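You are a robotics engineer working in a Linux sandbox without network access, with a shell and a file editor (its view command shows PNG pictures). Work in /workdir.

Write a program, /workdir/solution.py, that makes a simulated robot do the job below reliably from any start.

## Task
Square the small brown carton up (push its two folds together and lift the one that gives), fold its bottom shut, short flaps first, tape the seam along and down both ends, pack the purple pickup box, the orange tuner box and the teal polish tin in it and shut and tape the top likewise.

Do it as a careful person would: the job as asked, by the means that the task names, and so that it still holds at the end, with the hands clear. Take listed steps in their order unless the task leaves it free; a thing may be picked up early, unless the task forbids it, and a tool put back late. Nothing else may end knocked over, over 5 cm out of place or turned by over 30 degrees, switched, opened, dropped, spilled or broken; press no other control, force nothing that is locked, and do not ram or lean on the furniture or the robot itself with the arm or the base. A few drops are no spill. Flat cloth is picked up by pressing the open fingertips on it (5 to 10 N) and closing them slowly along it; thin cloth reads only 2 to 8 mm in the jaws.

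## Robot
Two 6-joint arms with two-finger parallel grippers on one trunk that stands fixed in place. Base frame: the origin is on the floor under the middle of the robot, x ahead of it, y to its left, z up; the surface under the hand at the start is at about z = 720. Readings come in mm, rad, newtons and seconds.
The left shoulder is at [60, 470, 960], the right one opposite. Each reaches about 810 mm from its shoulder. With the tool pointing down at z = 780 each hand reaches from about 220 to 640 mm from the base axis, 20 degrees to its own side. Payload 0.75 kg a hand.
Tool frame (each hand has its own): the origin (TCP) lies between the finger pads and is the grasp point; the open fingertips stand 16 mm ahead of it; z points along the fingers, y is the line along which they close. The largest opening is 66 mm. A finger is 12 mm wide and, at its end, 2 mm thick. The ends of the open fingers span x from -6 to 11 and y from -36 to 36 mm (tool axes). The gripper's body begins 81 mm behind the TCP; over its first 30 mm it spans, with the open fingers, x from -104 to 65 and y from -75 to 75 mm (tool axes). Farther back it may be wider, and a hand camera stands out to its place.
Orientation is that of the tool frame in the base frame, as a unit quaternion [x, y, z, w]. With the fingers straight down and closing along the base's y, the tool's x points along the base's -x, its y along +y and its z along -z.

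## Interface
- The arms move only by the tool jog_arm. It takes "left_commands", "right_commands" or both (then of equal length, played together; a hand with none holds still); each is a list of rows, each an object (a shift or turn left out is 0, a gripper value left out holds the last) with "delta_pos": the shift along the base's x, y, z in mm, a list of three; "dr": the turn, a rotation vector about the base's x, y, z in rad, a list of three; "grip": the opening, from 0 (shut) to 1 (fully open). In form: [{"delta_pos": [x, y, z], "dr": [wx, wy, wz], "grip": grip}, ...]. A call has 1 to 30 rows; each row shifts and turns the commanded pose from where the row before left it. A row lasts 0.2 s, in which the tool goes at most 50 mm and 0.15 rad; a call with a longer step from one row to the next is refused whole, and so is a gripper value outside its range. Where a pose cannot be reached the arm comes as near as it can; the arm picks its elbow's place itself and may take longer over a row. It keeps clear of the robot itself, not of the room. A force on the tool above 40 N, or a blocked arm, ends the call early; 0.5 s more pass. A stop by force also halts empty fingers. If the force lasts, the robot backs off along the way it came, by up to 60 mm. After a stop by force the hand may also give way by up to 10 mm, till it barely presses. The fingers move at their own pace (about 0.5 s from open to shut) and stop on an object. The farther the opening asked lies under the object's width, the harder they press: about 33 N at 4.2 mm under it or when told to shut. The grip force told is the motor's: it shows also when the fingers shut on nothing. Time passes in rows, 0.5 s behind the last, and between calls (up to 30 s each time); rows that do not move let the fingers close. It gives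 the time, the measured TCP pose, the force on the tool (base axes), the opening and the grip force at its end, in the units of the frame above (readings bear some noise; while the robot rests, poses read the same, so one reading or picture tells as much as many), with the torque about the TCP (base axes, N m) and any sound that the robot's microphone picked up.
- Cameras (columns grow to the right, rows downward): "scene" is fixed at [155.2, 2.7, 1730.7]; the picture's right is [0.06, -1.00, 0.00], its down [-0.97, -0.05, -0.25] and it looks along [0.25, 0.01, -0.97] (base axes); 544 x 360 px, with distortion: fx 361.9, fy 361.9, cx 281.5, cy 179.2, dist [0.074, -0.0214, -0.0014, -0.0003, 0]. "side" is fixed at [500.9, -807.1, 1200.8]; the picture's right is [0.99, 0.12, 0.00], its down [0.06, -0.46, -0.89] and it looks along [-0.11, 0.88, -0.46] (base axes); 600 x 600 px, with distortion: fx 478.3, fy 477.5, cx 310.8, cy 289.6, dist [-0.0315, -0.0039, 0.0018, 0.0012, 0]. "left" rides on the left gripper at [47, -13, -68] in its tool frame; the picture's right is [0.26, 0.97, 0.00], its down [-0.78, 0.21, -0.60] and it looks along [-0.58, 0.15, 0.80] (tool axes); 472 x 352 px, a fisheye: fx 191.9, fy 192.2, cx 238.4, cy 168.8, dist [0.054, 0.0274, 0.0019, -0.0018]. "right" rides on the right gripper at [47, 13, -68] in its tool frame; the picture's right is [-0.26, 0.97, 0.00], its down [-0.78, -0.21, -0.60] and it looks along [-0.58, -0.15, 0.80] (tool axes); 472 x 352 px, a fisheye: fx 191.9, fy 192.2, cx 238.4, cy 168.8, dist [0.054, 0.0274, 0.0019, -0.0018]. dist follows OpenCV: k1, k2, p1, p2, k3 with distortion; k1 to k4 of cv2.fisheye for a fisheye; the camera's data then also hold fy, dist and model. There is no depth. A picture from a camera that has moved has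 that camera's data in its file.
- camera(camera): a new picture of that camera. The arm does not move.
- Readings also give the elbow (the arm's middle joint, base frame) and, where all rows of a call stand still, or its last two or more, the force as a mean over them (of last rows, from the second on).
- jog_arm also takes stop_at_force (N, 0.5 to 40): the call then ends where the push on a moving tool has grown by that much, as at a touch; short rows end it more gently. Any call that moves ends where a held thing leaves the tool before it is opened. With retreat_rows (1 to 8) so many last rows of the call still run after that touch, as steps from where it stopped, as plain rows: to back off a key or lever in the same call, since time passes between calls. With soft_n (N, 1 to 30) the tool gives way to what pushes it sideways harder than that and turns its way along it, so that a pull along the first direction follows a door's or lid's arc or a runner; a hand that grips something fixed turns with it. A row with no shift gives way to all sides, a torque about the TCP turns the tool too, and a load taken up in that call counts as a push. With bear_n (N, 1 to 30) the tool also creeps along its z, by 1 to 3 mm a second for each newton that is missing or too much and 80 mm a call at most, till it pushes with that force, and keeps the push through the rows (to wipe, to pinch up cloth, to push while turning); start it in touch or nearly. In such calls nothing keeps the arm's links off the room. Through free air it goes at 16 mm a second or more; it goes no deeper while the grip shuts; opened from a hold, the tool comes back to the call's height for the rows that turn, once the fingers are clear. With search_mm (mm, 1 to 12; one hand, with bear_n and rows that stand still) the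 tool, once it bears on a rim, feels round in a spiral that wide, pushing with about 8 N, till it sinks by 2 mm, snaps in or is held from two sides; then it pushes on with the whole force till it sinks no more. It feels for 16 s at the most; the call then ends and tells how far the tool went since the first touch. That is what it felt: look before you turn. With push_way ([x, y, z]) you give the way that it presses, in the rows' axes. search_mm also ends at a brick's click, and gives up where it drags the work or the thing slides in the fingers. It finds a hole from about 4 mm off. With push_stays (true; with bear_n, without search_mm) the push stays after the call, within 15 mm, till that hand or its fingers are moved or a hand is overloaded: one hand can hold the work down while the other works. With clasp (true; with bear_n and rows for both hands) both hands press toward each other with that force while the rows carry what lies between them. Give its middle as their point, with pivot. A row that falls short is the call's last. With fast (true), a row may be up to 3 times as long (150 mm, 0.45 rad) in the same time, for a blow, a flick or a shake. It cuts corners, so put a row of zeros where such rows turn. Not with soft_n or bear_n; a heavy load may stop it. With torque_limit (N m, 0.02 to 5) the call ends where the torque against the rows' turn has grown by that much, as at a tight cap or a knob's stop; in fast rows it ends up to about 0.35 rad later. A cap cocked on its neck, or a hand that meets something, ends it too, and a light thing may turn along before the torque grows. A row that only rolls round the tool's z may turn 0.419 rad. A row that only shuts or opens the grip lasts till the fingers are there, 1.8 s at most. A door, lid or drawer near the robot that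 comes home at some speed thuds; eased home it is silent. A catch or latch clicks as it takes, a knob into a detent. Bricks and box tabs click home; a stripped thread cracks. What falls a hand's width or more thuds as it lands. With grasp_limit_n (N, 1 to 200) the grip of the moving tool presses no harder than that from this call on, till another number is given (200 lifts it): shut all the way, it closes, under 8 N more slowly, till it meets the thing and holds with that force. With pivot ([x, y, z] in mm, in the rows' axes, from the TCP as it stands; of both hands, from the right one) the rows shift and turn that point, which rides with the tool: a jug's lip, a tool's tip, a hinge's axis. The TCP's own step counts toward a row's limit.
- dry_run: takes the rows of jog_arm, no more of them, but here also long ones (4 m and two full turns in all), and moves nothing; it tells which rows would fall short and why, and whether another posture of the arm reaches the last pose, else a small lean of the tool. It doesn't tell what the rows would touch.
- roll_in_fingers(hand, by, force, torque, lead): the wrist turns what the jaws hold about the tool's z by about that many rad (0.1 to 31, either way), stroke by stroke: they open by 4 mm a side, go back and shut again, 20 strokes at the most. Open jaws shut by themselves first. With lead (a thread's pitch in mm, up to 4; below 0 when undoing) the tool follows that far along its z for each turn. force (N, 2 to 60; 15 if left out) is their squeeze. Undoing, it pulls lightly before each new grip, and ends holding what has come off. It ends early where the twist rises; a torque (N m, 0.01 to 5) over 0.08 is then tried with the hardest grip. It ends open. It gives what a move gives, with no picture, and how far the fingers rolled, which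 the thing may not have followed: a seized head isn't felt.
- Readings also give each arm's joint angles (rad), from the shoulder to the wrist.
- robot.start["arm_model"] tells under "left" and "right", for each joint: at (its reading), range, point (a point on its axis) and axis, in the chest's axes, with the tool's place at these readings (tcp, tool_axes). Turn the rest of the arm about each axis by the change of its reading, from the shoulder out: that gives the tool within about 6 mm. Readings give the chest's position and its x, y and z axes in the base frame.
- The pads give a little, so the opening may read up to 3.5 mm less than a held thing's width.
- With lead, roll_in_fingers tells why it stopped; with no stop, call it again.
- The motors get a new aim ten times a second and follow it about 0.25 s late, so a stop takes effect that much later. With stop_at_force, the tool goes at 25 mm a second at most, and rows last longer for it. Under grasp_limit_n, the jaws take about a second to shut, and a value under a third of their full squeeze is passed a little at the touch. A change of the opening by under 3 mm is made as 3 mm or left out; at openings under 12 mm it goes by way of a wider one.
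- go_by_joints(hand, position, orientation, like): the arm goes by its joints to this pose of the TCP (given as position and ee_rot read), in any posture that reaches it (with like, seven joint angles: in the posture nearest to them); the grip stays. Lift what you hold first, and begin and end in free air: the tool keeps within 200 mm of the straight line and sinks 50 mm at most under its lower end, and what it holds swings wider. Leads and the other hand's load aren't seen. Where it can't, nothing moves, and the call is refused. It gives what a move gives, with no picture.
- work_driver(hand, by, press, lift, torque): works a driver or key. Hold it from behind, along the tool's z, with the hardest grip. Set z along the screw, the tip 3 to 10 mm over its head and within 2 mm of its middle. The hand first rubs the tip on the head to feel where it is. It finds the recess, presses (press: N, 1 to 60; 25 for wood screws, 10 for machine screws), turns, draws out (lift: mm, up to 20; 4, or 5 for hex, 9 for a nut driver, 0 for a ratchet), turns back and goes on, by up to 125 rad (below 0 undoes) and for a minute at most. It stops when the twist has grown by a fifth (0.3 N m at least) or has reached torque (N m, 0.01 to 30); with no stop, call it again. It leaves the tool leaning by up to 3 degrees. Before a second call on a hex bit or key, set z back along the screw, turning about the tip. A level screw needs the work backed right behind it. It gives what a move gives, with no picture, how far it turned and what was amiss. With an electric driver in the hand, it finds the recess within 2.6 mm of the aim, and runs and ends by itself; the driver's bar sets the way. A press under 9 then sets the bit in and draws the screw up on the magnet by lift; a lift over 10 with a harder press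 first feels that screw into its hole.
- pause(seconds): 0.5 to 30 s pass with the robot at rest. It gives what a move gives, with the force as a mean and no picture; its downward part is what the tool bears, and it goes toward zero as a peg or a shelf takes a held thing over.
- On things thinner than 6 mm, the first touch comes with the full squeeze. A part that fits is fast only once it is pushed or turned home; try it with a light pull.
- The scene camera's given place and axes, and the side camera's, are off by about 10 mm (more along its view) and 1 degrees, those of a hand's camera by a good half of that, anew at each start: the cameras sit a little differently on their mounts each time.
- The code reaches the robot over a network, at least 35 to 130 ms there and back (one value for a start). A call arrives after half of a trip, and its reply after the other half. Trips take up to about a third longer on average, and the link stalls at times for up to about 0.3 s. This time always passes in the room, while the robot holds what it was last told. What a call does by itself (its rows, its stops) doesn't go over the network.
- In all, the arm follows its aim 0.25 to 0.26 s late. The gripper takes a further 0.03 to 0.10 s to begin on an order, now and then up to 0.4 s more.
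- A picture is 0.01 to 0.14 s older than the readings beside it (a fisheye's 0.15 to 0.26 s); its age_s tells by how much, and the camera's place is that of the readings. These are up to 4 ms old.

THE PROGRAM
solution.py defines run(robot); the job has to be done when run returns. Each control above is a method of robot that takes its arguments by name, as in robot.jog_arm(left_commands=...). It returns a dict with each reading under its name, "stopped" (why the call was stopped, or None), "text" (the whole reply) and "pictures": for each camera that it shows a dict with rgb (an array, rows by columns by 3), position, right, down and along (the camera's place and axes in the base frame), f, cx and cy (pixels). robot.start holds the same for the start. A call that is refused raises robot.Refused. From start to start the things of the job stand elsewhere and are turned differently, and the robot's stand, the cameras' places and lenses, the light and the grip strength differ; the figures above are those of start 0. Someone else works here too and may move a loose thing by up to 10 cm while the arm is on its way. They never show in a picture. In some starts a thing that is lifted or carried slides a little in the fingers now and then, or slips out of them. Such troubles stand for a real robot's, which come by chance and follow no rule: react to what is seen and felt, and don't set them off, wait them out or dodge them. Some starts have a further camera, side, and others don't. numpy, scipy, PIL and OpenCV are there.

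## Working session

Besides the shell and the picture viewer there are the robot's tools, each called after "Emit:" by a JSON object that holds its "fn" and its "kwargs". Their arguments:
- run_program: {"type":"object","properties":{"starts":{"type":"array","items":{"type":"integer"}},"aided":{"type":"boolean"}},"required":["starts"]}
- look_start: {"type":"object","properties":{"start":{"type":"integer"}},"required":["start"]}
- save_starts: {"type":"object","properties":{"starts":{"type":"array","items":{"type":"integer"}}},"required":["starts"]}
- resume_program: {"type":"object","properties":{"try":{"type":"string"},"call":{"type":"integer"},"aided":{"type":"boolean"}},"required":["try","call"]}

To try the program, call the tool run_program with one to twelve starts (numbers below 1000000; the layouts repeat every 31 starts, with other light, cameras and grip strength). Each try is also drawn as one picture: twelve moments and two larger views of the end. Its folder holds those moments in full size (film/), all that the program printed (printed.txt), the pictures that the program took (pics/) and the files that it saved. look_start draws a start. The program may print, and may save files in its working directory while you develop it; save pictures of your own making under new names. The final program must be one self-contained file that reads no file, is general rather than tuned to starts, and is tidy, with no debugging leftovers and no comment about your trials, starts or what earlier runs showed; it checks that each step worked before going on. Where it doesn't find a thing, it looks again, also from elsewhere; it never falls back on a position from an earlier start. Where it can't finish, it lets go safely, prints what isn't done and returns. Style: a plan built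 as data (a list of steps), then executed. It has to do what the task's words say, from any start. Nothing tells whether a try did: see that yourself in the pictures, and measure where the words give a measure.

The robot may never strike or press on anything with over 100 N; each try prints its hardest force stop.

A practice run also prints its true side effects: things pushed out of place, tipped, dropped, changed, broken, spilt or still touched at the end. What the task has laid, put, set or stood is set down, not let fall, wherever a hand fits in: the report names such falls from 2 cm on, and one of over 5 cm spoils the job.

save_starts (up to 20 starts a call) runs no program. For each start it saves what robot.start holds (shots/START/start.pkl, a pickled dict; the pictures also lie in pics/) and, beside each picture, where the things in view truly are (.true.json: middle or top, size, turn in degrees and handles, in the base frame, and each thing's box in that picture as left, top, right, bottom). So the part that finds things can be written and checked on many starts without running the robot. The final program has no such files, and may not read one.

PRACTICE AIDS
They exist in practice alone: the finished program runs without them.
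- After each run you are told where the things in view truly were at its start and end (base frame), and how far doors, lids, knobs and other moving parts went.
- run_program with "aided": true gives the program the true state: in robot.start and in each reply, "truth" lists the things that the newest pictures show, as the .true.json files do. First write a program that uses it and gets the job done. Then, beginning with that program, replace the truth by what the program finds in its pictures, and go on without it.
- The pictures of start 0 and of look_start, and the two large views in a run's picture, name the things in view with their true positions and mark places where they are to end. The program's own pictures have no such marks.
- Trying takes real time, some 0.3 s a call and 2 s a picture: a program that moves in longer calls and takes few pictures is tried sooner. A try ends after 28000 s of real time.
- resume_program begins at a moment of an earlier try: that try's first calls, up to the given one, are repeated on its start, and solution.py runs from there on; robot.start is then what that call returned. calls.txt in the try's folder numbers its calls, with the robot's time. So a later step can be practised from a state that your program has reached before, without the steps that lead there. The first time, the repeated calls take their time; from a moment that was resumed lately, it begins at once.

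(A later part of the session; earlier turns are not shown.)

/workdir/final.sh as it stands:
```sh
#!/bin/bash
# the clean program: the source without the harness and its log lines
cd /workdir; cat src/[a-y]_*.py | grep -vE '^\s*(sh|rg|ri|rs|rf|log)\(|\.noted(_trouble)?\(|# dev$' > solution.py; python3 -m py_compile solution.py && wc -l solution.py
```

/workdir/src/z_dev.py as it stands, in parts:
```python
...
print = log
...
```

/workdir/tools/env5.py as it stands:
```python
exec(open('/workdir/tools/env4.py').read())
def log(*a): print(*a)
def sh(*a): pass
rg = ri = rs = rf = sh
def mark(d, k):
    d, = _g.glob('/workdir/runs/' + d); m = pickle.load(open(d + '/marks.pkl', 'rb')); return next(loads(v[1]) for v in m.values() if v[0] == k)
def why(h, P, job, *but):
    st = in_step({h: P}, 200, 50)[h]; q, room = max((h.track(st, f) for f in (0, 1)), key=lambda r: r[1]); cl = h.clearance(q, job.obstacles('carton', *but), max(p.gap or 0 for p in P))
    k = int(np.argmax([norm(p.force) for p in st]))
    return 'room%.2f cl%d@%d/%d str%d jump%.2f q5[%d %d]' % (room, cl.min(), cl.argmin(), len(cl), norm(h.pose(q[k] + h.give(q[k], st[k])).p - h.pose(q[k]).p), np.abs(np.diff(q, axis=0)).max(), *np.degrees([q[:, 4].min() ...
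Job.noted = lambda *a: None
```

```bash
cd /workdir && cat src/i_tape.py
```

```text
# ---------------------------------------------------------------------------------------------------------------------
# Taping. The gun runs from the right end to the left one, held from the near side.
# ---------------------------------------------------------------------------------------------------------------------
TAPING = (388, -148, -49)
PITCH, LIFTED, SEAT = 40, 27, -4.5
ON_TOP, ON_END = 11.5, LONG / 2 + CARD + 12

# Stages of the roller: along the seam, above the flaps, the gun's lean ahead, the push ahead and down, and how far it
# is aimed to the far side to make up for the gun's twisting in the jaws.
READY = [(-190, 50, -10), (-150, 22, -15), (-140, -56, -15, 0, 0, -3)]
FIRST_END = [(-ON_END, -56, -15, 4, 0, -1), (-ON_END, -56, -15, 8, 0, 2), (-ON_END, -4, -15, 8, 0, 6)]
FIRST_CORNER = [(-ON_END, -4, -14, 0, 0, 0), (-135, 24, -14)]
FIRST_HALF = [(-60, ON_TOP, 0, 1, 8, 5), (-12, ON_TOP, 0, 1, 8, 5), (-12, ON_TOP, 0, 0, 8, 4)]
SECOND_HALF = [(40, ON_TOP, 10, 1, 8, 2), (70, ON_TOP, 28, 2, 8, 2), (88, ON_TOP, 45, 1, 7, 3), (108, ON_TOP, 53, 1, 7, 4)]
SECOND_CORNER = [(120, 13, 53, 0, 1, 5), (144, 8, 53, 0, 0, 2)]
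SECOND_END = [(ON_END, -16, 54, -4, 0, 3), (ON_END, -16, 54, -8, 0, 7), (ON_END, -35, 54, -8, 1, 11), (ON_END, -62, 48, -8, 1, 13)]
CUT = [(ON_END, -62, 41, -7, 0, 12), (ON_END, -61, 34, -7, 0, 12), (ON_END + 3, -60, 26, -6, 0, 10)]


def held_gun(pitch):
    """The gun in the tool's axes, pitched so far toward the fingertips."""
    axes = np.column_stack([vec(cosd(pitch), 0, sind(pitch)), -Y, vec(sind(pitch), 0, -cosd(pitch))])
    return Gun(-axes @ Gun.GRIP, axes)


def twisted(held, R, force):
    """The held gun as it prises the jaws apart under its weight and a push of the roller."""
    moment = np.cross(held.point(*Gun.ROLL), R.T @ -Z * held.weight) + np.cross(held.point(*Gun.ROLLER), R.T @ -force)
    angle = np.sign(moment[2]) * np.interp(abs(moment[2]), (0, 300, 600, 1100, 2000), (0, 1.5, 8, 15, 18))
    return held.moved(np.r_[np.zeros(3), held.axes[2] * angle - Y * abs(angle) / 6])


def rolling(carton, held, along, height, lean, ahead=0, down=0, aside=0):
    travel = -carton.axes[:, 0]
    u, w = -Z * cosd(lean) - travel * sind(lean), Z * sind(lean) - travel * cosd(lean)
    axes, force = np.column_stack([u, w, np.cross(u, w)]), travel * ahead - Z * down
    gun = twisted(held, axes @ held.axes.T, force)
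    point = carton.middle + Z * (LONG_HINGE + CARD / 2 + height) + travel * along + np.cross(travel, Z) * aside
    return Pose.touching(point, axes @ gun.axes.T, gun.point(*Gun.ROLLER), None, force)


def lifting(gun, pitch, twist, draw=0):
    """The hand's way down to the handle, and up with it while the roller's end stays on the table, drawn so far back."""
    def raised(steep):
        axes = flat @ turn(Y, steep)
        shift = (flat - axes) @ vec(199, 0, -21) - flat[:, 0] * np.interp(steep, (0, 24), (0, draw))
        return Pose(gun.point(*Gun.GRIP) + shift, axes @ held_gun(min(steep, pitch)).axes.T)

    flat = turn(Z, twist) @ gun.axes
    return [replace(raised(0) + Z * 110, gap=52), *map(raised, np.linspace(0, pitch + LIFTED, 7))]


def carrying(low, ready, held, sense):
    """From the gun's home to the carton, keeping it so steep that it does not pivot in the fingers."""
    before, after = (azimuth(pose.R @ held.axes[:, 2]) for pose in (low, ready))
    whole, hub = (after - before) % 360 - 360 * (sense < 0), ready.p - vec(0, 70, 0)
    start = low + Z * 80
    return [replace(start.turned(Z, whole * share, start.p), p=start.p + (hub - start.p) * (share, share, share ** 0.5))
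            for share in np.linspace(0, 1, 7)] + [ready]


def fetching(job, gun, held, twist, draw, sense):
    lift = lifting(gun, 90 - np.degrees(np.arccos(held.axes[2, 0])), twist, draw)
    return lift, carrying(lift[-1], rolling(job.carton, held, *READY[0]), held, sense)


def best_fetch(job, gun, held, limit=16):
    """The twist of the hand against the handle, how far it draws the gun back, and the sense in which the wrist then rolls."""
    def cost(choice):
        path = sum(fetching(job, gun, held, *choice), [])
        room = job.right.track(in_step({job.right: path}, 200, 50)[job.right], False)[1]
        return lack(room, 0.09) + abs(choice[0]) / 30 + choice[1] / 300

    return min(product(range(-limit, limit + 1, 2), (0, 30, 60, 90), (1, -1)), key=cost)


def holding_down(carton, along, aside, stance, gap):
    """The left hand's way onto the shut flaps, so far along the seam and toward the far side."""
    travel = -carton.axes[:, 0]
    point = carton.middle + Z * (LONG_HINGE + CARD / 2) + travel * along + np.cross(travel, Z) * aside
    pose = Pose.touching(point, aim(carton.yaw + stance[0], *stance[1:]), TIP_LOW, gap)
    return [pose + Z * (25 if aside else 62), replace(pose, force=-Z * 6), replace(pose, force=-Z * 18)]


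def gun_below(job):
    """A last look at the lying gun, from just above its handle."""
    before = job.things['gun']
    if not job.spot_in(job.views(job.right, fixed=()), 'gun', before, before.middle, 40) or norm(job.things['gun'].middle - before.middle) > 22:
        raise Trouble('the gun has moved')
    return job.things['gun']


def grip_handle(job, grip, force):
    """Grasp the lying gun. If someone else has moved it, it now belongs where it lies."""
    if job.gun_left and norm(job.things['gun'].middle - job.gun_left.middle) > 25:
        job.gun_home = job.things['gun']
    job.gun_left = None
    job.settle({job.right: grip + Z * 4}, speed=70)
    job.feel(job.right, grip + -Z * 9)
    job.move({job.right: grip}, speed=20)
    job.grasp(job.right, 'gun', 14, 30, force)


def take_gun(job):
    """Lift the handle in a light grip till the gun has its pitch, then hold it fast and bring it to the carton."""
    hand, held, gun = job.right, held_gun(PITCH), job.things['gun']
    twist, draw, sense = best_fetch(job, gun, held)
    job.reach(hand, sum(fetching(job, gun, held, twist, draw, sense), []), 'gun')
    twist += gun.yaw - gun_below(job).yaw
    (_, grip, *lift), carry = fetching(job, job.things['gun'], held, twist, draw, sense)
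    grip_handle(job, grip, 15)
    rg(job, 'grasped %s %s/%s' % (twist, sense, draw))
    hand.held = held
    job.settle({hand: lift}, speed=60, spin=15)
    rg(job, 'raised')
    job.grasp(hand, 'gun', 14, 30)
    job.move({hand: carry}, spin=30)
    rg(job, 'ready')


def put_gun_back(job):
    hand, travel = job.right, -job.carton.axes[:, 0]
    (above, flat, *lift, raised), carry = fetching(job, job.gun_home, hand.held, *best_fetch(job, job.gun_home, hand.held, 20))
    over = carry[-1] + travel * ((hand.goal.point(hand.held.point(*Gun.ROLLER)) - carry[-1].point()) @ travel)
    nearest = min(range(len(carry)), key=lambda k: norm(turn_between(carry[k].R, hand.goal.R)))
    way = [over + Z * 35, carry[-1] + Z * 35] * (nearest >= len(carry) - 2) + carry[nearest::-1]
    job.move({hand: [*way, raised + Z * 40]}, spin=30)
    job.settle({hand: raised + Z * 3}, speed=30)
    rg(job, 'over home')
    job.grip({hand: 0}, grasp_limit_n=15)
    job.move({hand: lift[::-1]}, speed=50, spin=14)
    hand.held = None
    job.settle({hand: flat + Z * 3}, speed=25)
    rg(job, 'down')
    job.let_go(hand, 52)
    job.things['gun'] = job.gun_home
    job.move({hand: above}, speed=90)


def slide_gun(job, goal):
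    """Take the lying gun by its handle and slide it to the goal, turned as nearly like it as the wrist allows."""
    def sliding(gun, twists):
        return [*lifting(gun, 0, twists[0])[:2], lifting(goal, 0, twists[1])[1]]

    hand, gun = job.right, job.things['gun']
    twists = min(product(range(-16, 17, 8), repeat=2),
                 key=lambda twists: job.effort({hand: sliding(gun, twists)}, 'gun') + np.abs(twists).sum() / 50)
    job.reach(hand, sliding(gun, twists), 'gun')
    _, grip, end = sliding(gun_below(job), twists)
    grip_handle(job, grip, 200)
    job.settle({hand: end}, speed=40, spin=12)
    rg(job, 'slid')
    job.let_go(hand, 52)
    job.things['gun'] = goal
    job.shift({hand: Z * 110}, speed=90)
    job.find_again('gun')


def straighten_gun(job):
    """Slide the gun to where it was taken from, if it has come down elsewhere."""
    for _ in range(3):
        gun, home = job.things['gun'], job.gun_home
        if norm(gun.middle - home.middle) < 34 and abs(wrap(gun.yaw - home.yaw)) < 24:
            job.gun_left = gun
            return
        slide_gun(job, home)
    raise Trouble('the gun does not slide into its place')


def follow_gun(job):
    """See with the right hand's own camera how the gun has shifted in its jaws. A twist in them does not last."""
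    hand, (view,) = job.right, job.views(job.right, fixed=())
    gun = before = twisted(hand.held, hand.at.R, np.zeros(3)).carried(hand.at)
    for _ in range(3):
        gun, clear = on_handle(gun, view)
    job.noted('gun', gun, Fit(0, clear, 0, 0, 0))
    if clear > 1.5 and norm(gun.point(*Gun.ROLLER) - before.point(*Gun.ROLLER)) < 45:
        shift, turned = gun.point(*Gun.GRIP) - before.point(*Gun.GRIP), turn_between(before.axes, gun.axes)
        hand.held = hand.held.moved(np.r_[shift @ before.axes, np.clip(turned @ before.axes, (-45, -45, -1.5), (45, 45, 1.5))])


def look_at_gun(job, seat=0):
    """See how far the gun has slid and pitched in the right hand. Across the handle the jaws seat it."""
    hand, views = job.right, job.views(job.left, fixed=['scene'])
    views[1].leave_out(job.carton.faces()[:4].reshape(-1, 3), 2)
    (slid, _, sunk, pitched, _), share = tinted(twisted(hand.held, hand.at.R, np.zeros(3)).carried(hand.at), views)
    if share < 0.5:
        raise Trouble('the gun does not sit in the hand as it should')
    hand.held = hand.held.moved([slid, seat, sunk, 0, pitched, 0])
    job.noted('gun', twisted(hand.held, hand.at.R, np.zeros(3)).carried(hand.at), Fit(0, share, 0, 0, 0))


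def hold_down(job, along, aside, stances, gap, stages):
    """Press the left fingers on the flaps, clear of the right hand and the gun at the stages."""
    left, right = job.hands
    busy = right.track([rolling(job.carton, right.held, *stage) for stage in stages], False)[0]
    boxes = job.obstacles('carton') + [box for q in busy for box in right.boxes(q)]
    stance = min(stances, key=lambda stance: round(strain(left, holding_down(job.carton, along, aside, stance, gap), boxes)[0], 1))
    job.reach(left, holding_down(job.carton, along, aside, stance, gap), 'carton')
    above, *press = holding_down(job.carton if aside else job.check('carton', left), along, aside, stance, gap)
    job.settle({left: above})
    job.move({left: press}, speed=35)
    sh(job, 'held %s' % (stance,), left)
    job.things['carton'] = job.carton.bent(90, 90, 90, 90)


def roll(job, stages, speed=30, move=Job.move):
    """Take the roller through the stages, with the gun leaning a little less where the arm would be stretched straight."""
    hand = job.right
    for along, height, lean, *push in stages:
        poses = [rolling(job.carton, hand.held, along, height, lean - less, *push) for less in range(6)]
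        move(job, {hand: next((pose for pose in poses if hand.span(pose) < 586), poses[-1])}, speed=speed, spin=14)
        rg(job, (along, height, lean, *push))
        if abs(hand.miss @ job.carton.axes[:, 0]) > 34:
            raise Trouble('the roller is not where it should be on the carton')


def land_on_first_end(job):
    roll(job, READY[2:], 60, Job.settle)
    return FIRST_END


def land_on_top(job):
    """Set the roller down just beyond the first edge; farther on, if it drops off the edge. The stages from there on."""
    for along in (-85, -72, -60):
        roll(job, [(along, 24, -6, 0, 0, 2)], move=Job.settle)
        roll(job, [(along, ON_TOP, -6, 0, 6, 3)])
        if job.right.miss[2] > -5:
            return FIRST_HALF
        roll(job, FIRST_CORNER[-1:])
    raise Trouble('the roller does not come to rest on the flaps')


def land_on_second_end(job):
    """Bring the roller against the second end just under the edge; lower, if it rides up. The stages from there on."""
    for height in (-16, -25, -34):
        roll(job, [(144, height, 53, 0, 0, -1)], move=Job.settle)
        roll(job, [(ON_END - 4, height, 54, 0, 0, 1), (ON_END, height, 54, -3, 0, 3)])
        if job.right.miss @ job.carton.axes[:, 0] < 12:
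            return [(stage[0], min(stage[1], height), *stage[2:]) for stage in SECOND_END]
        roll(job, SECOND_CORNER[-1:])
    raise Trouble('the roller does not come to rest on the end')


def lay(job, land, retreat):
    """Land the roller and roll on, listening for the tape coming off the roll. If it stays silent, try to either side."""
    for aside in (-11, 22, -11):
        stages, job.sounds = land(job), ''
        roll(job, stages)
        if 'rip' in job.sounds:
            return
        roll(job, [retreat])
        job.right.learn(np.cross(Z, job.carton.axes[:, 0]) * aside)
    raise Trouble('the tape does not take hold')


def tape_first_half(job):
    hold_down(job, 40, 0, [(0, 42), (0, 38), (0, 47)], JAWS, FIRST_HALF[-1:])
    roll(job, READY[1:2], 80, Job.settle)
    job.check('carton', job.left)
    look_at_gun(job, SEAT)
    lay(job, land_on_first_end, (-142, -4, -15))
    roll(job, FIRST_CORNER)
    follow_gun(job)
    lay(job, land_on_top, (-14, 28, 0))


def tape_second_half(job):
    left = job.left
    job.release(left)
    job.shift({left: Z * 30 - job.carton.axes[:, 0] * 25}, speed=60)
    job.shift({left: np.cross(Z, job.carton.axes[:, 0]) * 110}, speed=90)
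    hold_down(job, 10, 53, product((-45, -55, -35), (54, 48, 60), (-45, 0)), 0, FIRST_HALF[-1:] + SECOND_HALF + CUT[:1])
    roll(job, SECOND_HALF + SECOND_CORNER)
    follow_gun(job)
    lay(job, land_on_second_end, (148, -58, 50))
    roll(job, CUT)


def lift_off(job):
    """Take the gun out and up from wherever it is at the carton, and only then the hand that holds the carton."""
    left, right = job.hands
    gun, carton = twisted(right.held, right.at.R, np.zeros(3)).carried(right.at), job.carton
    along, aside, height = (gun.point(*Gun.ROLLER) - carton.middle - Z * LONG_HINGE) @ turn(Z, carton.yaw + 180)
    if abs(along) < 175 and abs(aside) < 70 and height < 50:
        out = along if height > -10 and abs(along) < 100 else 160 if along > 0 else -150
        lean = np.degrees(np.arcsin(gun.axes[:, 0] @ carton.axes[:, 0]))
        roll(job, [(out, height + 6, min(lean, 45)), (out, 60, min(lean, 20))], 70)
    job.release(left)
    job.shift({left: Z * np.clip(carton.middle[2] + LONG_HINGE + 75 - left.at.p[2], 0, 60)})
    job.park(left)
    sh(job, 'left off')


def stripe(view, start, end, across):
    """The share of the way from start to end on which a band of strong colour, or of gloss, stands out from the card beside it."""
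    def contrast(middle):
        band, beside = abs(offsets - middle) < 16, abs(offsets - middle) > 32
        colour, tone = (np.median(values[:, band], 1) - np.median(values[:, beside], 1) for values in (strength, brightness))
        return colour + tone.clip(0)

    offsets = np.arange(-62, 63, 2.0)
    pixels = view.camera.pixel(np.linspace(start, end, 12)[:, None] + offsets[:, None] * across)
    strength, brightness = sample(view.redness + view.yellowness, pixels), sample(view.tone, pixels)
    best = max(map(contrast, range(-16, 17, 4)), key=np.mean)
    log('  stripe', view.name, (best * 100).round())
    return np.mean(best > 0.18)


def taped(job):
    """Whether tape shows along the seam and down both ends, and the flaps stay flat."""
    job.park()
    carton = job.carton
    top, along, across = carton.middle + Z * LONG_HINGE, carton.axes[:, 0], np.cross(Z, carton.axes[:, 0])
    if stripe(job.views(fixed=['scene'])[0], top - along * 96, top + along * 96, across) < 1:
        return False
    for hand in job.hands:
        job.reach(hand, [replace(from_end(carton, hand, (0, 48), -90, 70, 30), gap=JAWS)])
    views = job.views(*job.hands)
    job.look('carton', views)
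    job.park()
    edges = [top - along * hand.side * (LONG / 2 + CARD) for hand in job.hands]
    shares = [stripe(view, edge - Z * 8, edge - Z * 44, across) for view, edge in zip(views[-2:], edges)]
    return min(shares) > 0.8 and job.carton.upper_bends.min() > 78


def tape(job):
    bring(job, *TAPING)
    if taped(job):
        return
    job.find_again('gun')
    take_gun(job)
    tape_first_half(job)
    tape_second_half(job)
    lift_off(job)
    put_gun_back(job)
    job.find_again('gun')
    job.see('carton')
    if not taped(job):
        raise Trouble('the tape does not hold the seam and both ends')
```

```bash
cd /workdir && ./final.sh && python3 tools/undef.py; awk 'length>130 {print FILENAME": "FNR": "length}' solution.py; grep -n "noted\|log(\|# dev\|SPY\|print(" solution.py; cat src/y_plan.py
```

```text
2745 solution.py
unused local i in in_step 141
unused local self in joints_near 243
unused local pose in joints_near 243
unused local elbow in bulk 254
unused local wrist in bulk 254
unused local points in clearance 262
unused local thick in clearance 262
unused local tcp in boxes 267
unused local tool in boxes 267
unused local first in send 322
unused local within in settle 381
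unused local gap in swing 445
unused local k in fit 659
unused local share in fit 659
unused local pixels in locate 697
unused local views in rivals 749
unused local eye in outline 786
unused local self in rivals 796
unused local views in rivals 796
unused local self in red_handle 829
unused local points in red_handle 829
unused local best in rivals 835
unused local views in rivals 938
unused local self in paint 951
unused local eye in outline 954
unused local side in outline 954
unused local eye in outline_of 986
unused local score in sweep 1065
unused local points in sweep 1065
unused local fitted in spot_fallen 1124
unused local stats in find_leaflet 1199
unused local arms in model 1241
unused local outline in model 1241
unused local before in calibrate 1262
unused local size in descend 1319
unused local but in resting 1351
unused local thing in spot_in 1470
unused local around in spot_in 1470
unused local radius in spot_in 1470
unused local whole in raising 1541
unused local stroke in path 1736
unused local carton in spreading 1826
unused local hand in spreading 1826
unused local stance in spreading 1826
unused local on_rim in forking 1832
unused local wall in see_short_flaps 1857
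unused local bends in see_short_flaps 1857
unused local whole in carrying 2039
unused local hub in carrying 2039
unused local start in carrying 2039
unused local along in roll 2184
unused local height in roll 2184
unused local lean in roll 2184
unused local push in roll 2184
unused local carton in turning 2334
unused local stance in turning 2334
unused local hand in reaching_out 2590
unused local point in reaching_out 2590
unused local yaws in reaching_out 2590
unused local way in topple 2595
unused local pose in topple 2595
unused local up in path 2621
unused local high in let_go_safely 2682
never used: ['run']
members never used: []
solution.py: 1154: 134
solution.py: 1270: 133
solution.py: 1472: 132
solution.py: 1545: 133
solution.py: 1721: 131
solution.py: 2002: 131
solution.py: 2074: 144
solution.py: 2176: 131
solution.py: 2271: 131
solution.py: 2380: 134
solution.py: 2610: 135
solution.py: 2625: 132
534:        red, green, blue = np.log(cv2.GaussianBlur(self.rgb.astype(np.float32), (0, 0), 0.7) + 6).transpose(2, 0, 1)
570:        weakest = np.log(self.rgb.min(2) + 6.0)
684:    score = np.log((found + 0.15) / 0.4).sum() - 0.5 * (((values - guess)[free] / spread[free]) ** 2).sum()
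1958:        print(f'rolling the long flaps: {trouble}')
2524:        print(f'sliding the {name} to its end: {trouble}')
2729:            print(f'{what}: {trouble}')
2735:                print(f'letting go: {trouble}')
2743:            print('Not done: ' + '; '.join(what for what, *_ in PLAN[number:]))
2745:    print('The carton is packed, shut and taped.')


# ---------------------------------------------------------------------------------------------------------------------
# The plan
# ---------------------------------------------------------------------------------------------------------------------
ATTEMPTS = 5
PLAN = [
    ('look round and calibrate', survey),
    ('square the carton up', square_up),
    ('stand it on end', stand_up),
    ('fold the short bottom flaps', fold_short_flaps),
    ('fold the long bottom flaps', fold_long_flaps),
    ('tape the bottom', tape),
    ('leave the gun where it was', straighten_gun),
    ('turn the carton over', turn_over),
    ('pack the purple box', pack, 'purple box'),
    ('pack the orange box', pack, 'orange box'),
    ('pack the tin', pack, 'tin'),
    ('fold the short top flaps', fold_short_flaps),
    ('fold the long top flaps', fold_long_flaps),
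    ('tape the top', tape),
    ('leave the gun where it was', straighten_gun),
]


def let_go_safely(job):
    """Put down what the hands hold, and draw them back the way their fingers point."""
    job.release(job.right)
    if job.right.holds == 'gun' and job.right.held and job.right.gap > 10:
        lift_off(job)
        put_gun_back(job)
    job.release(job.left)
    for hand in sorted(job.hands, key=lambda hand: bool(hand.held)):
        name = hand.holds
        job.gun_astray |= name == 'gun'
        if hand.held and hand.gap < 10:
            job.things[name] = hand.held.carried(hand.at).laid()
            job.let_go(hand, JAWS)
        elif hand.held:
            high = max(hand.at.p[2], CARRYING)
            job.move({hand: [replace(pose, p=at_height(pose.p, high)) for pose in (hand.at, hand.source)]}, speed=100)
            set_down(job, hand, name, hand.source)
        elif name:
            job.let_go(hand, min(JAWS, hand.gap + 30))
        if hand.clearance(hand.joints[None], job.obstacles())[0] < 25:
            job.move({hand: [hand.goal.back(60), hand.goal.back(60) + Z * 50]}, speed=60)
        job.park(hand)


def find_carton(job):
    """Find the carton again, however far it stands open or its upper flaps are folded."""
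    carton = job.carton
    shapes = [carton.sheared(shear) for shear in SHEARS] if carton.lying else [
        carton.bent(long, short, long, short) for long, short in ((0, 0), (0, 25), (0, 62), (25, 86), (52, 87))]
    job.park()
    views = job.views()
    places = [place for shape in [carton, *shapes] for _, place in sweep(shape, views, 90, np.arange(-30, 31, 3), 2)]
    if not job.look('carton', views, [carton, *places]):
        job.see('carton', carton, *shapes)


def attempt(job, what, do, *arguments):
    """Do a step, and after any trouble look afresh and try again. False if it cannot be done."""
    for number in range(ATTEMPTS):
        try:
            if number and 'carton' in job.things:
                find_carton(job)
            if job.gun_astray:
                recover_gun(job)
            do(job, *arguments)
            return True
        except Exception as trouble:
            print(f'{what}: {trouble}')
            job.noted_trouble(trouble)
        for _ in range(3):
            try:
                let_go_safely(job)
                break
            except Exception as trouble:
                print(f'letting go: {trouble}')
    return False


def run(robot):
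    job = Job(robot)
    for number, step in enumerate(PLAN):
        if not attempt(job, *step):
            print('Not done: ' + '; '.join(what for what, *_ in PLAN[number:]))
            return
    print('The carton is packed, shut and taped.')
```

```bash
cd /workdir && cat src/z_dev.py && cat tools/t_lay.py
```

```text
# ===== development harness =====
import builtins, glob, io, os, pickle, time, traceback
np.set_printoptions(precision=1, suppress=True, linewidth=200)
def log(*a):
    t = ' '.join(str(np.round(x, 1)) if isinstance(x, (float, np.floating)) else str(x) for x in a)
    t = re.sub(r'\s+', ' ', t).replace('[ ', '[').replace(' ]', ']'); t = re.sub(r'\.([\] ])', r'\1', t).replace('-0 ', '0 ').replace('-0]', '0]')
    with open('log.txt', 'a') as f: builtins.print(SPY.n, t, file=f)
print = log
class _P(pickle.Pickler):
    def persistent_id(s, o):
        if isinstance(o, Spy): return 'robot'
        if isinstance(o, type) and globals().get(o.__name__) is o: return o.__name__
class _U(pickle.Unpickler):
    def persistent_load(s, i): return globals().get('SPY') if i == 'robot' else globals()[i]
def dumps(o): f = io.BytesIO(); _P(f).dump(o); return f.getvalue()
def loads(b): return _U(io.BytesIO(b)).load()
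class Spy:
    def __init__(s, robot): s.r, s.n, s.truth, s.start, s.Refused, s.job, s.shots = robot, 0, {}, robot.start, robot.Refused, None, []; s.take(robot.start)
    def take(s, r):
        for t in r.get('truth') or []:
            k = t['name'].replace('small brown ', ''); old = s.truth.get(k)
            if old and 'centre' in t and not k.startswith(('carton', 'red')) and norm(vec(*t['centre']) - old['centre']) > 12 and not any(h.holds for h in s.job.hands): s.moved = getattr(s, 'moved', []) + [(s.n, k)]
            s.truth[k] = dict(t, n=s.n)
    def __getattr__(s, name):
        if name not in ('jog_arm', 'camera', 'pause', 'go_by_joints'): raise AttributeError(name)
        def call(**k):
            try: r = getattr(s.r, name)(**k)
            except s.Refused as e: s.n += 1; log('  REFUSED', name, str(e)[:150]); raise
            s.n += 1; s.take(r)
            extra = [l for l in r['text'].split('\n') if l and not l.startswith(('clock', 'left_', 'right_', 'chest', 'left joints', 'right joints', 'stops so far', 'stopped in'))]
            if name != 'camera' and (extra or r['stopped'] and 'as was asked' not in r['stopped']): log('  !', (r['stopped'] or '')[:110], ' '.join(extra)[:160])
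            if name == 'camera' and s.job:
                pickle.dump((r['pictures'][k['camera']], s.truth, dumps(s.job.hands)), open('s%04d_%s.pkl' % (s.n, k['camera']), 'wb'))
            return r
        return call
NAMES = {'carton': 'carton', 'board': 'order board', 'purple box': 'purple pickup box', 'orange box': 'orange tuner box', 'tin': 'teal polish tin', 'gun': 'red tape gun'}
def true_carton(T, shear=90, still=False):
    ALL = T
    T = {k[7:]: t for k, t in T.items() if k.startswith('carton ') and 'pivot' in t}
    n = max(t.get('n', 0) for t in T.values()); T = {k: t for k, t in T.items() if t.get('n', 0) == n or still}
    th = [180 - t['now'] if k == 'back wall' else t['now'] for k, t in T.items() if k.endswith('wall')]
    m = Carton(vec(0, 0, 0), np.eye(3), th[0] if th else shear, np.zeros((2, 4))); A, B = [], []; g = m.slant; o = np.cross(g, Z)
    for k, t in T.items():
        w = k.split()
        if w[1] == 'wall': p, ax = m.at(*{'right': (1, -1), 'back': (1, 1), 'left': (-1, 1)}[w[0]]), Z
        else:
            e = 1 if w[1] == 'bottom' else -1; m.bends[(e + 1) // 2, ['front', 'right', 'back', 'left'].index(w[0])] = t['now']
            p, ax = {'front': (m.at(0, -1, e * 50.5) - Y * 1.7, -X), 'back': (m.at(0, 1, e * 50.5) + Y * 1.7, X), 'right': (m.at(1, 0, e * 47) + o * 1.7, -g), 'left': (m.at(-1, 0, e * 47) - o * 1.7, g)}[w[0]]; ax = ax * e
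        A += [p - ax * 30, p + ax * 30]; B += [vec(*t['pivot']) - vec(*t['axis']) * 30, vec(*t['pivot']) + vec(*t['axis']) * 30]
    A, B = np.array(A), np.array(B)
    if np.linalg.svd(A - A.mean(0))[1][1] < 10: return true_carton(ALL, shear, True) if not still else m
    R = Rotation.align_vectors(B - B.mean(0), A - A.mean(0))[0].as_matrix()
    if abs(R[2, 2]) > 0.7 and R[:, 0] @ heading(-55) < 0: return Carton(B.mean(0) - R @ A.mean(0), R * (-1, -1, 1), m.shear, np.roll(m.bends, 2, 1))
    return Carton(B.mean(0) - R @ A.mean(0), R, m.shear, m.bends)
def true_things(t):
    out = {'carton': true_carton(t, still=True)}
    for k, o in {**goods(), 'board': Block(vec(0, 0, TABLE + 4.5), np.eye(3), vec(150, 290, 9), 'any'), 'gun': Gun(vec(0, 0, TABLE + 29), np.eye(3))}.items():
        if NAMES[k] in t: out[k] = o.placed(vec(*t[NAMES[k]]['centre']), t[NAMES[k]]['yaw'])
    return out

def gauge(job, p=None):
    if not hasattr(job, 'shift0'):
        T = true_things(SPY.truth); ks = [k for k in ('carton', 'board') if k in T]; job.shift0 = np.mean([(job.things[k].middle - T[k].middle) * (1, 1, 0) for k in ks[:1]], 0)
    return job.shift0
def truth_of(job, name):
    if name == 'carton': t = true_carton(SPY.truth, job.carton.shear)
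    else:
        T = SPY.truth[NAMES[name]]; t = job.things[name].placed(vec(*T['centre']), T['yaw']); t.middle[2] = T['centre'][2]; t.tilt = T['tilt']
    t.middle = t.middle + getattr(job, 'shift0', 0); return t
def told(c):
    tip = np.degrees(np.arccos(np.abs(c.axes[2]).max()))
    return 'C%s d%.0f%s th%.0f%s' % (c.middle.round().astype(int), c.yaw, ' tip%.0f' % tip if tip > 1.5 else '', c.shear, ''.join(' %s%s' % (n, b.round().astype(int)) for n, b in zip('TB', c.bends) if np.abs(b).max() > 2.5 and b.min() < 87))
def sh(job, tag='', *hands):
    log(tag, *['%s e%s f%s%s' % (h.name[0], (h.at.p - h.goal.p).round(), h.force.round(), ' o%.0f' % h.gap if h.gap < 65 else '') for h in hands], told(truth_of(job, 'carton')) if SPY.truth and 'carton' in job.things else '')
def rs(job, tag):
    if not SPY.truth: return
    c = truth_of(job, 'carton'); way = unit(at_height(job.carton.axes[:, 0], 0)); F = np.array([way, Z]); o = []
    P = [c.at(a, b) for a in (-1, 1) for b in (-1, 1)]; pair = max((P[0], P[3]), (P[1], P[2]), key=lambda p: norm(p[0] - p[1]) * (1 if c.shear < 90 else -1)); pair = sorted(pair, key=lambda p: p @ way)
    for h, p in zip(job.hands, pair): o += [h.name[0], 'tip%s e%s f%s' % ((F @ (h.at.point(TIP_HIGH) - p)).round(), (F @ h.miss).round(), (F @ h.force).round())]
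    log(tag, *o, 'z', np.sort([p[2] - TABLE for p in P])[:2].round(), 'near %.0f' % (pair[0][2] - TABLE), 'th%.0f' % c.shear, 'x%.0f' % (job.left.miss @ np.cross(Z, way)))
def gun_true(t, guess):
    from scipy.optimize import least_squares
    c = vec(*t['centre']); hv = vec(*t['handles'][0]) - c
    def res(r):
        R = guess @ rotation(r); u = R[:, 0]
        return np.r_[R @ vec(-93.8, -18.2, 0) - hv, np.degrees(np.arccos(np.clip(R[2, 2], -1, 1))) - t['tilt'], 2 * np.hypot(u[0], u[1]) * wrap(azimuth(u) - t['yaw']), (np.abs(R[2]) @ vec(307, 125, 58) - np.diff(t['foot_top_z'])) / 2, r / 100]
    return Gun(c, guess @ rotation(least_squares(res, np.zeros(3)).x))
def true_gun(job):
    h = job.right; g = gun_true(SPY.truth['red tape gun'], (h.held.carried(h.at) if h.held else job.things.get('gun', job.gun_home)).axes); return replace(g, middle=g.middle + job.shift0)
def rg(job, tag):
    if not SPY.truth: return log(tag)
    h = job.right; g = true_gun(job); c = truth_of(job, 'carton'); T = -at_height(c.axes[:, 0], 0); F = np.array([T, np.cross(T, Z), Z]); r = F @ (g.point(*Gun.ROLLER) - c.middle - Z * 52.3); G = g.within(h.at)
    e = turn_between(held_gun(PITCH).axes, G.axes) @ G.axes
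    log(re.sub(r'\.\d+|,', '', str(tag)), 'R%s L%.0f t%.0f y%.0f' % (r.round(), np.degrees(np.arctan2(-g.axes[:, 0] @ T, -g.axes[2, 0])), np.degrees(g.axes[2, 2]), np.degrees(g.axes[:, 2] @ T)), 'in', (G.point(*Gun.GRIP) @ G.axes).round(), e.round(), 'e%s f%s o%.0f' % ((F @ h.miss).round(), (F @ h.force).round(), h.gap), 'C%s d%.0f' % (c.middle[:2].round(), c.yaw), c.bends[c.upper_end, ::2].round() if c.bends[c.upper_end, ::2].min() < 88 else '')
def rf(job, tag):
    if not SPY.truth: return log(tag)
    t, h, g = SPY.truth['red tape gun'], job.right, job.things['gun']
    log(tag, np.r_[g.middle[:2], g.yaw, g.axes[2, 1:] * 10].round() if tag == 'found' else 'p%s e%s f%s o%.0f' % (h.at.p.round(), h.miss.round(), h.force.round(), h.gap), 'T', vec(*t['centre'], t['yaw'], t['tilt']), 'H', vec(*t['handles'][0]), '' if t['n'] >= SPY.n - 3 else 'old')
def ri(job, tag, h, name):
    if not SPY.truth: return log(tag)
    t = SPY.truth[NAMES[name]]; c = truth_of(job, 'carton'); m = vec(*t['centre']) + job.shift0; F = turn(Z, c.yaw)
    log(tag, h.name[0], 'e%s f%s o%.0f' % (h.miss.round(), h.force.round(), h.gap), 'in', (h.at.R.T @ (m - h.at.p)).round(), 'C', ((m - c.middle) @ F).round()[:2], 'z', t['foot_top_z'], 'tilt', t['tilt'], 'dy%.0f' % wrap(t['yaw'] - azimuth(h.at.R[:, 1]) + 90, 180), 'C%s d%.0f' % (c.middle[:2].round(), c.yaw), '' if t['n'] == SPY.n else 'old')
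def noted(job, name, found, result):
    if not SPY.truth or name != 'carton' and NAMES[name] not in SPY.truth: return log('  look', name, 'm%.2f n%d' % (result.match, result.count), told(found) if name == 'carton' else found.middle.round())
    if not hasattr(job, 'shift0'): return
    if name == 'gun' and job.right.held:
        t = true_gun(job); return log('  look gun m%.2f n%d' % (result.match, result.count), 'roller err', ((found.point(*Gun.ROLLER) - t.point(*Gun.ROLLER)) @ t.axes).round(), (turn_between(t.axes, found.axes) @ t.axes).round())
    t = truth_of(job, name); e = np.r_[(found.middle - t.middle)[:2], 0 if name == 'tin' else wrap(found.yaw - t.yaw, 180)]
    log('  look', name[:6], 'm%.2f n%d' % (result.match, result.count), 'err', e.round(), *(('th%.0f' % (found.shear - t.shear), '' if t.lying else (found.bends - t.bends)[t.upper_end].round(), told(t)) if name == 'carton' else ()))
Job.noted = noted
def noted_trouble(job, e):
    log('TROUBLE', '' if isinstance(e, Trouble) else 'CRASH ' + repr(e), [(f.name, f.lineno) for f in traceback.extract_tb(e.__traceback__)[1:5]], getattr(SPY, 'moved', '')); job.views(*job.hands); sh(job, '', *job.hands)
Job.noted_trouble = noted_trouble
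def run(robot):
    global SPY
    SPY = Spy(robot); job = SPY.job = Job(SPY); first = 0; marks = {}
    for f in glob.glob('/workdir/runs/%s/marks.pkl' % globals().get('RESUME', 'none')):
        for n, (k, blob, truth) in pickle.load(open(f, 'rb')).items():
            old = loads(blob)
            if abs(old.reply['clock'] - robot.start['clock']) < 3 and all(norm(h.reading.p - g.reading.p) < 1 for h, g in zip(old.hands, job.hands)) and n:
                SPY.n, first, SPY.job, SPY.truth = n, k, old, {**truth, **{k: dict(t, n=n) for k, t in SPY.truth.items()}}; marks = {m: v for m, v in pickle.load(open(f, 'rb')).items() if m <= n}; log('resumed', f, k)
    job = SPY.job
    try:
        for k, (what, do, *arguments) in list(enumerate(PLAN))[first:globals().get('LAST')]:
            job.reply = {key: v for key, v in job.reply.items() if key != 'pictures'}; marks[SPY.n] = (k, dumps(job), dict(SPY.truth)); pickle.dump(marks, open('marks.pkl', 'wb'))
            t0 = time.process_time(); log('==', k, what, 't%d' % job.reply['clock'])
            if not globals().get('RETRY'): do(job, *arguments)
            elif not attempt(job, what, do, *arguments): raise Trouble('gave up')
            if k == 0 and SPY.truth:
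                T = true_things(SPY.truth); gauge(job); log('  gauge', job.shift0, *[n[0] + str(np.r_[(t.middle - T[n].middle - job.shift0)[:2], 0 if n == 'tin' else wrap(t.yaw - T[n].yaw, 180)].round()) for n, t in job.things.items() if n in T])
        job.reply = {key: v for key, v in job.reply.items() if key != 'pictures'}; marks[SPY.n] = (k + 1, dumps(job), dict(SPY.truth)); pickle.dump(marks, open('marks.pkl', 'wb'))
        log('== end t%d cpu%d' % (job.reply['clock'], time.process_time()), getattr(SPY, 'moved', ''))
    except Exception as e:
        log('FAILED', repr(e) if isinstance(e, Trouble) else traceback.format_exc()[-500:], [(f.name, f.lineno) for f in traceback.extract_tb(e.__traceback__)[2:5]], getattr(SPY, 'moved', '')); job.views(*job.hands); sh(job, '', *job.hands)
exec(open('/workdir/tools/env5.py').read())
import sys
VERB = False
def simulate(job, rng):
    steps = []
    def drag(job, goal):
        cost, paths = dragging(job, job.carton, goal)
        worst = max(strain(h, p, job.obstacles('carton'))[0] for h, p in paths.items())
        c = job.carton; room = min(room_for(c.moved(np.r_[(goal.middle - c.middle)[:2], wrap(goal.yaw - c.yaw)] * s), job.obstacles('carton')) for s in np.linspace(0.3, 1, 5))
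        steps.append('(%d %d %d c%.1f r%d)' % (*goal.middle[:2], goal.yaw, worst, room)); steps_cost.append((worst, room))
        if worst > 2.5: raise Trouble('no room')
        way = (goal.middle - c.middle)[:2]
        job.things['carton'] = goal.moved([*(rng.normal(0, 3.5, 2) - way / max(norm(way), 10) * rng.uniform(0, 9)), rng.normal(0, 1.2)])
    def slide_gun(job, g): job.things['gun'] = g; steps.append('gun')
    globals().update(drag=drag, slide_gun=slide_gun, log=lambda *a: VERB and print(*a)); steps_cost = []
    job.work = site(job, *WORK)
    try:
        lay_out(job)
        worst = max(strain(h, p, job.obstacles('carton'))[0] for h, p in opening_paths(job, job.carton).items())
        return worst < 2.5, 'open %.1f' % worst, steps, steps_cost
    except Trouble as e: return False, str(e), steps, steps_cost
def layouts():
    seen = {}
    for d in sorted(_g.glob('/workdir/runs/09[2345]_start*')): seen[int(d.split('start')[-1]) % 31] = d.split('/')[-1]
    return seen
if __name__ == '__main__':
    part, reps = int(sys.argv[1]), int(sys.argv[2]); only = [int(a) for a in sys.argv[3:]]
    for lay, d in sorted(layouts().items()):
        if only and lay not in only or not only and lay % 2 != part: continue
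        rng = np.random.default_rng(lay * 2 + part); out = []
        for k in range(reps):
            job = mark(d, 1)
            while k:
                c = job.carton.moved([*heading(rng.uniform(0, 360))[:2] * rng.uniform(30, 100), rng.normal(0, 3)])
                if room_for(c, [PLATE, *job.obstacles('carton')]) > 3: job.things['carton'] = c; break
            c = job.carton; ok, msg, steps, costs = simulate(job, rng)
            out.append('%d' % len(steps) if ok else 'X')
            if not ok or any(w > 1.6 or r < 0 for w, r in costs): print('  ', lay, c.middle[:2].round(), round(c.yaw), msg, *steps, flush=True)
        print(lay, *out, flush=True)
```

```bash
cd /workdir && (OMP_NUM_THREADS=1 nohup nice -n 19 python3 tools/t_lay.py 0 5 > /tmp/lay0.txt 2>&1 &) ; (OMP_NUM_THREADS=1 nohup nice -n 19 python3 tools/t_lay.py 1 5 > /tmp/lay1.txt 2>&1 &) ; python3 -c "print([(s, s%31) for s in range(3000,3031)])"
```

```text
[(3000, 24), (3001, 25), (3002, 26), (3003, 27), (3004, 28), (3005, 29), (3006, 30), (3007, 0), (3008, 1), (3009, 2), (3010, 3), (3011, 4), (3012, 5), (3013, 6), (3014, 7), (3015, 8), (3016, 9), (3017, 10), (3018, 11), (3019, 12), (3020, 13), (3021, 14), (3022, 15), (3023, 16), (3024, 17), (3025, 18), (3026, 19), (3027, 20), (3028, 21), (3029, 22), (3030, 23)]
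```

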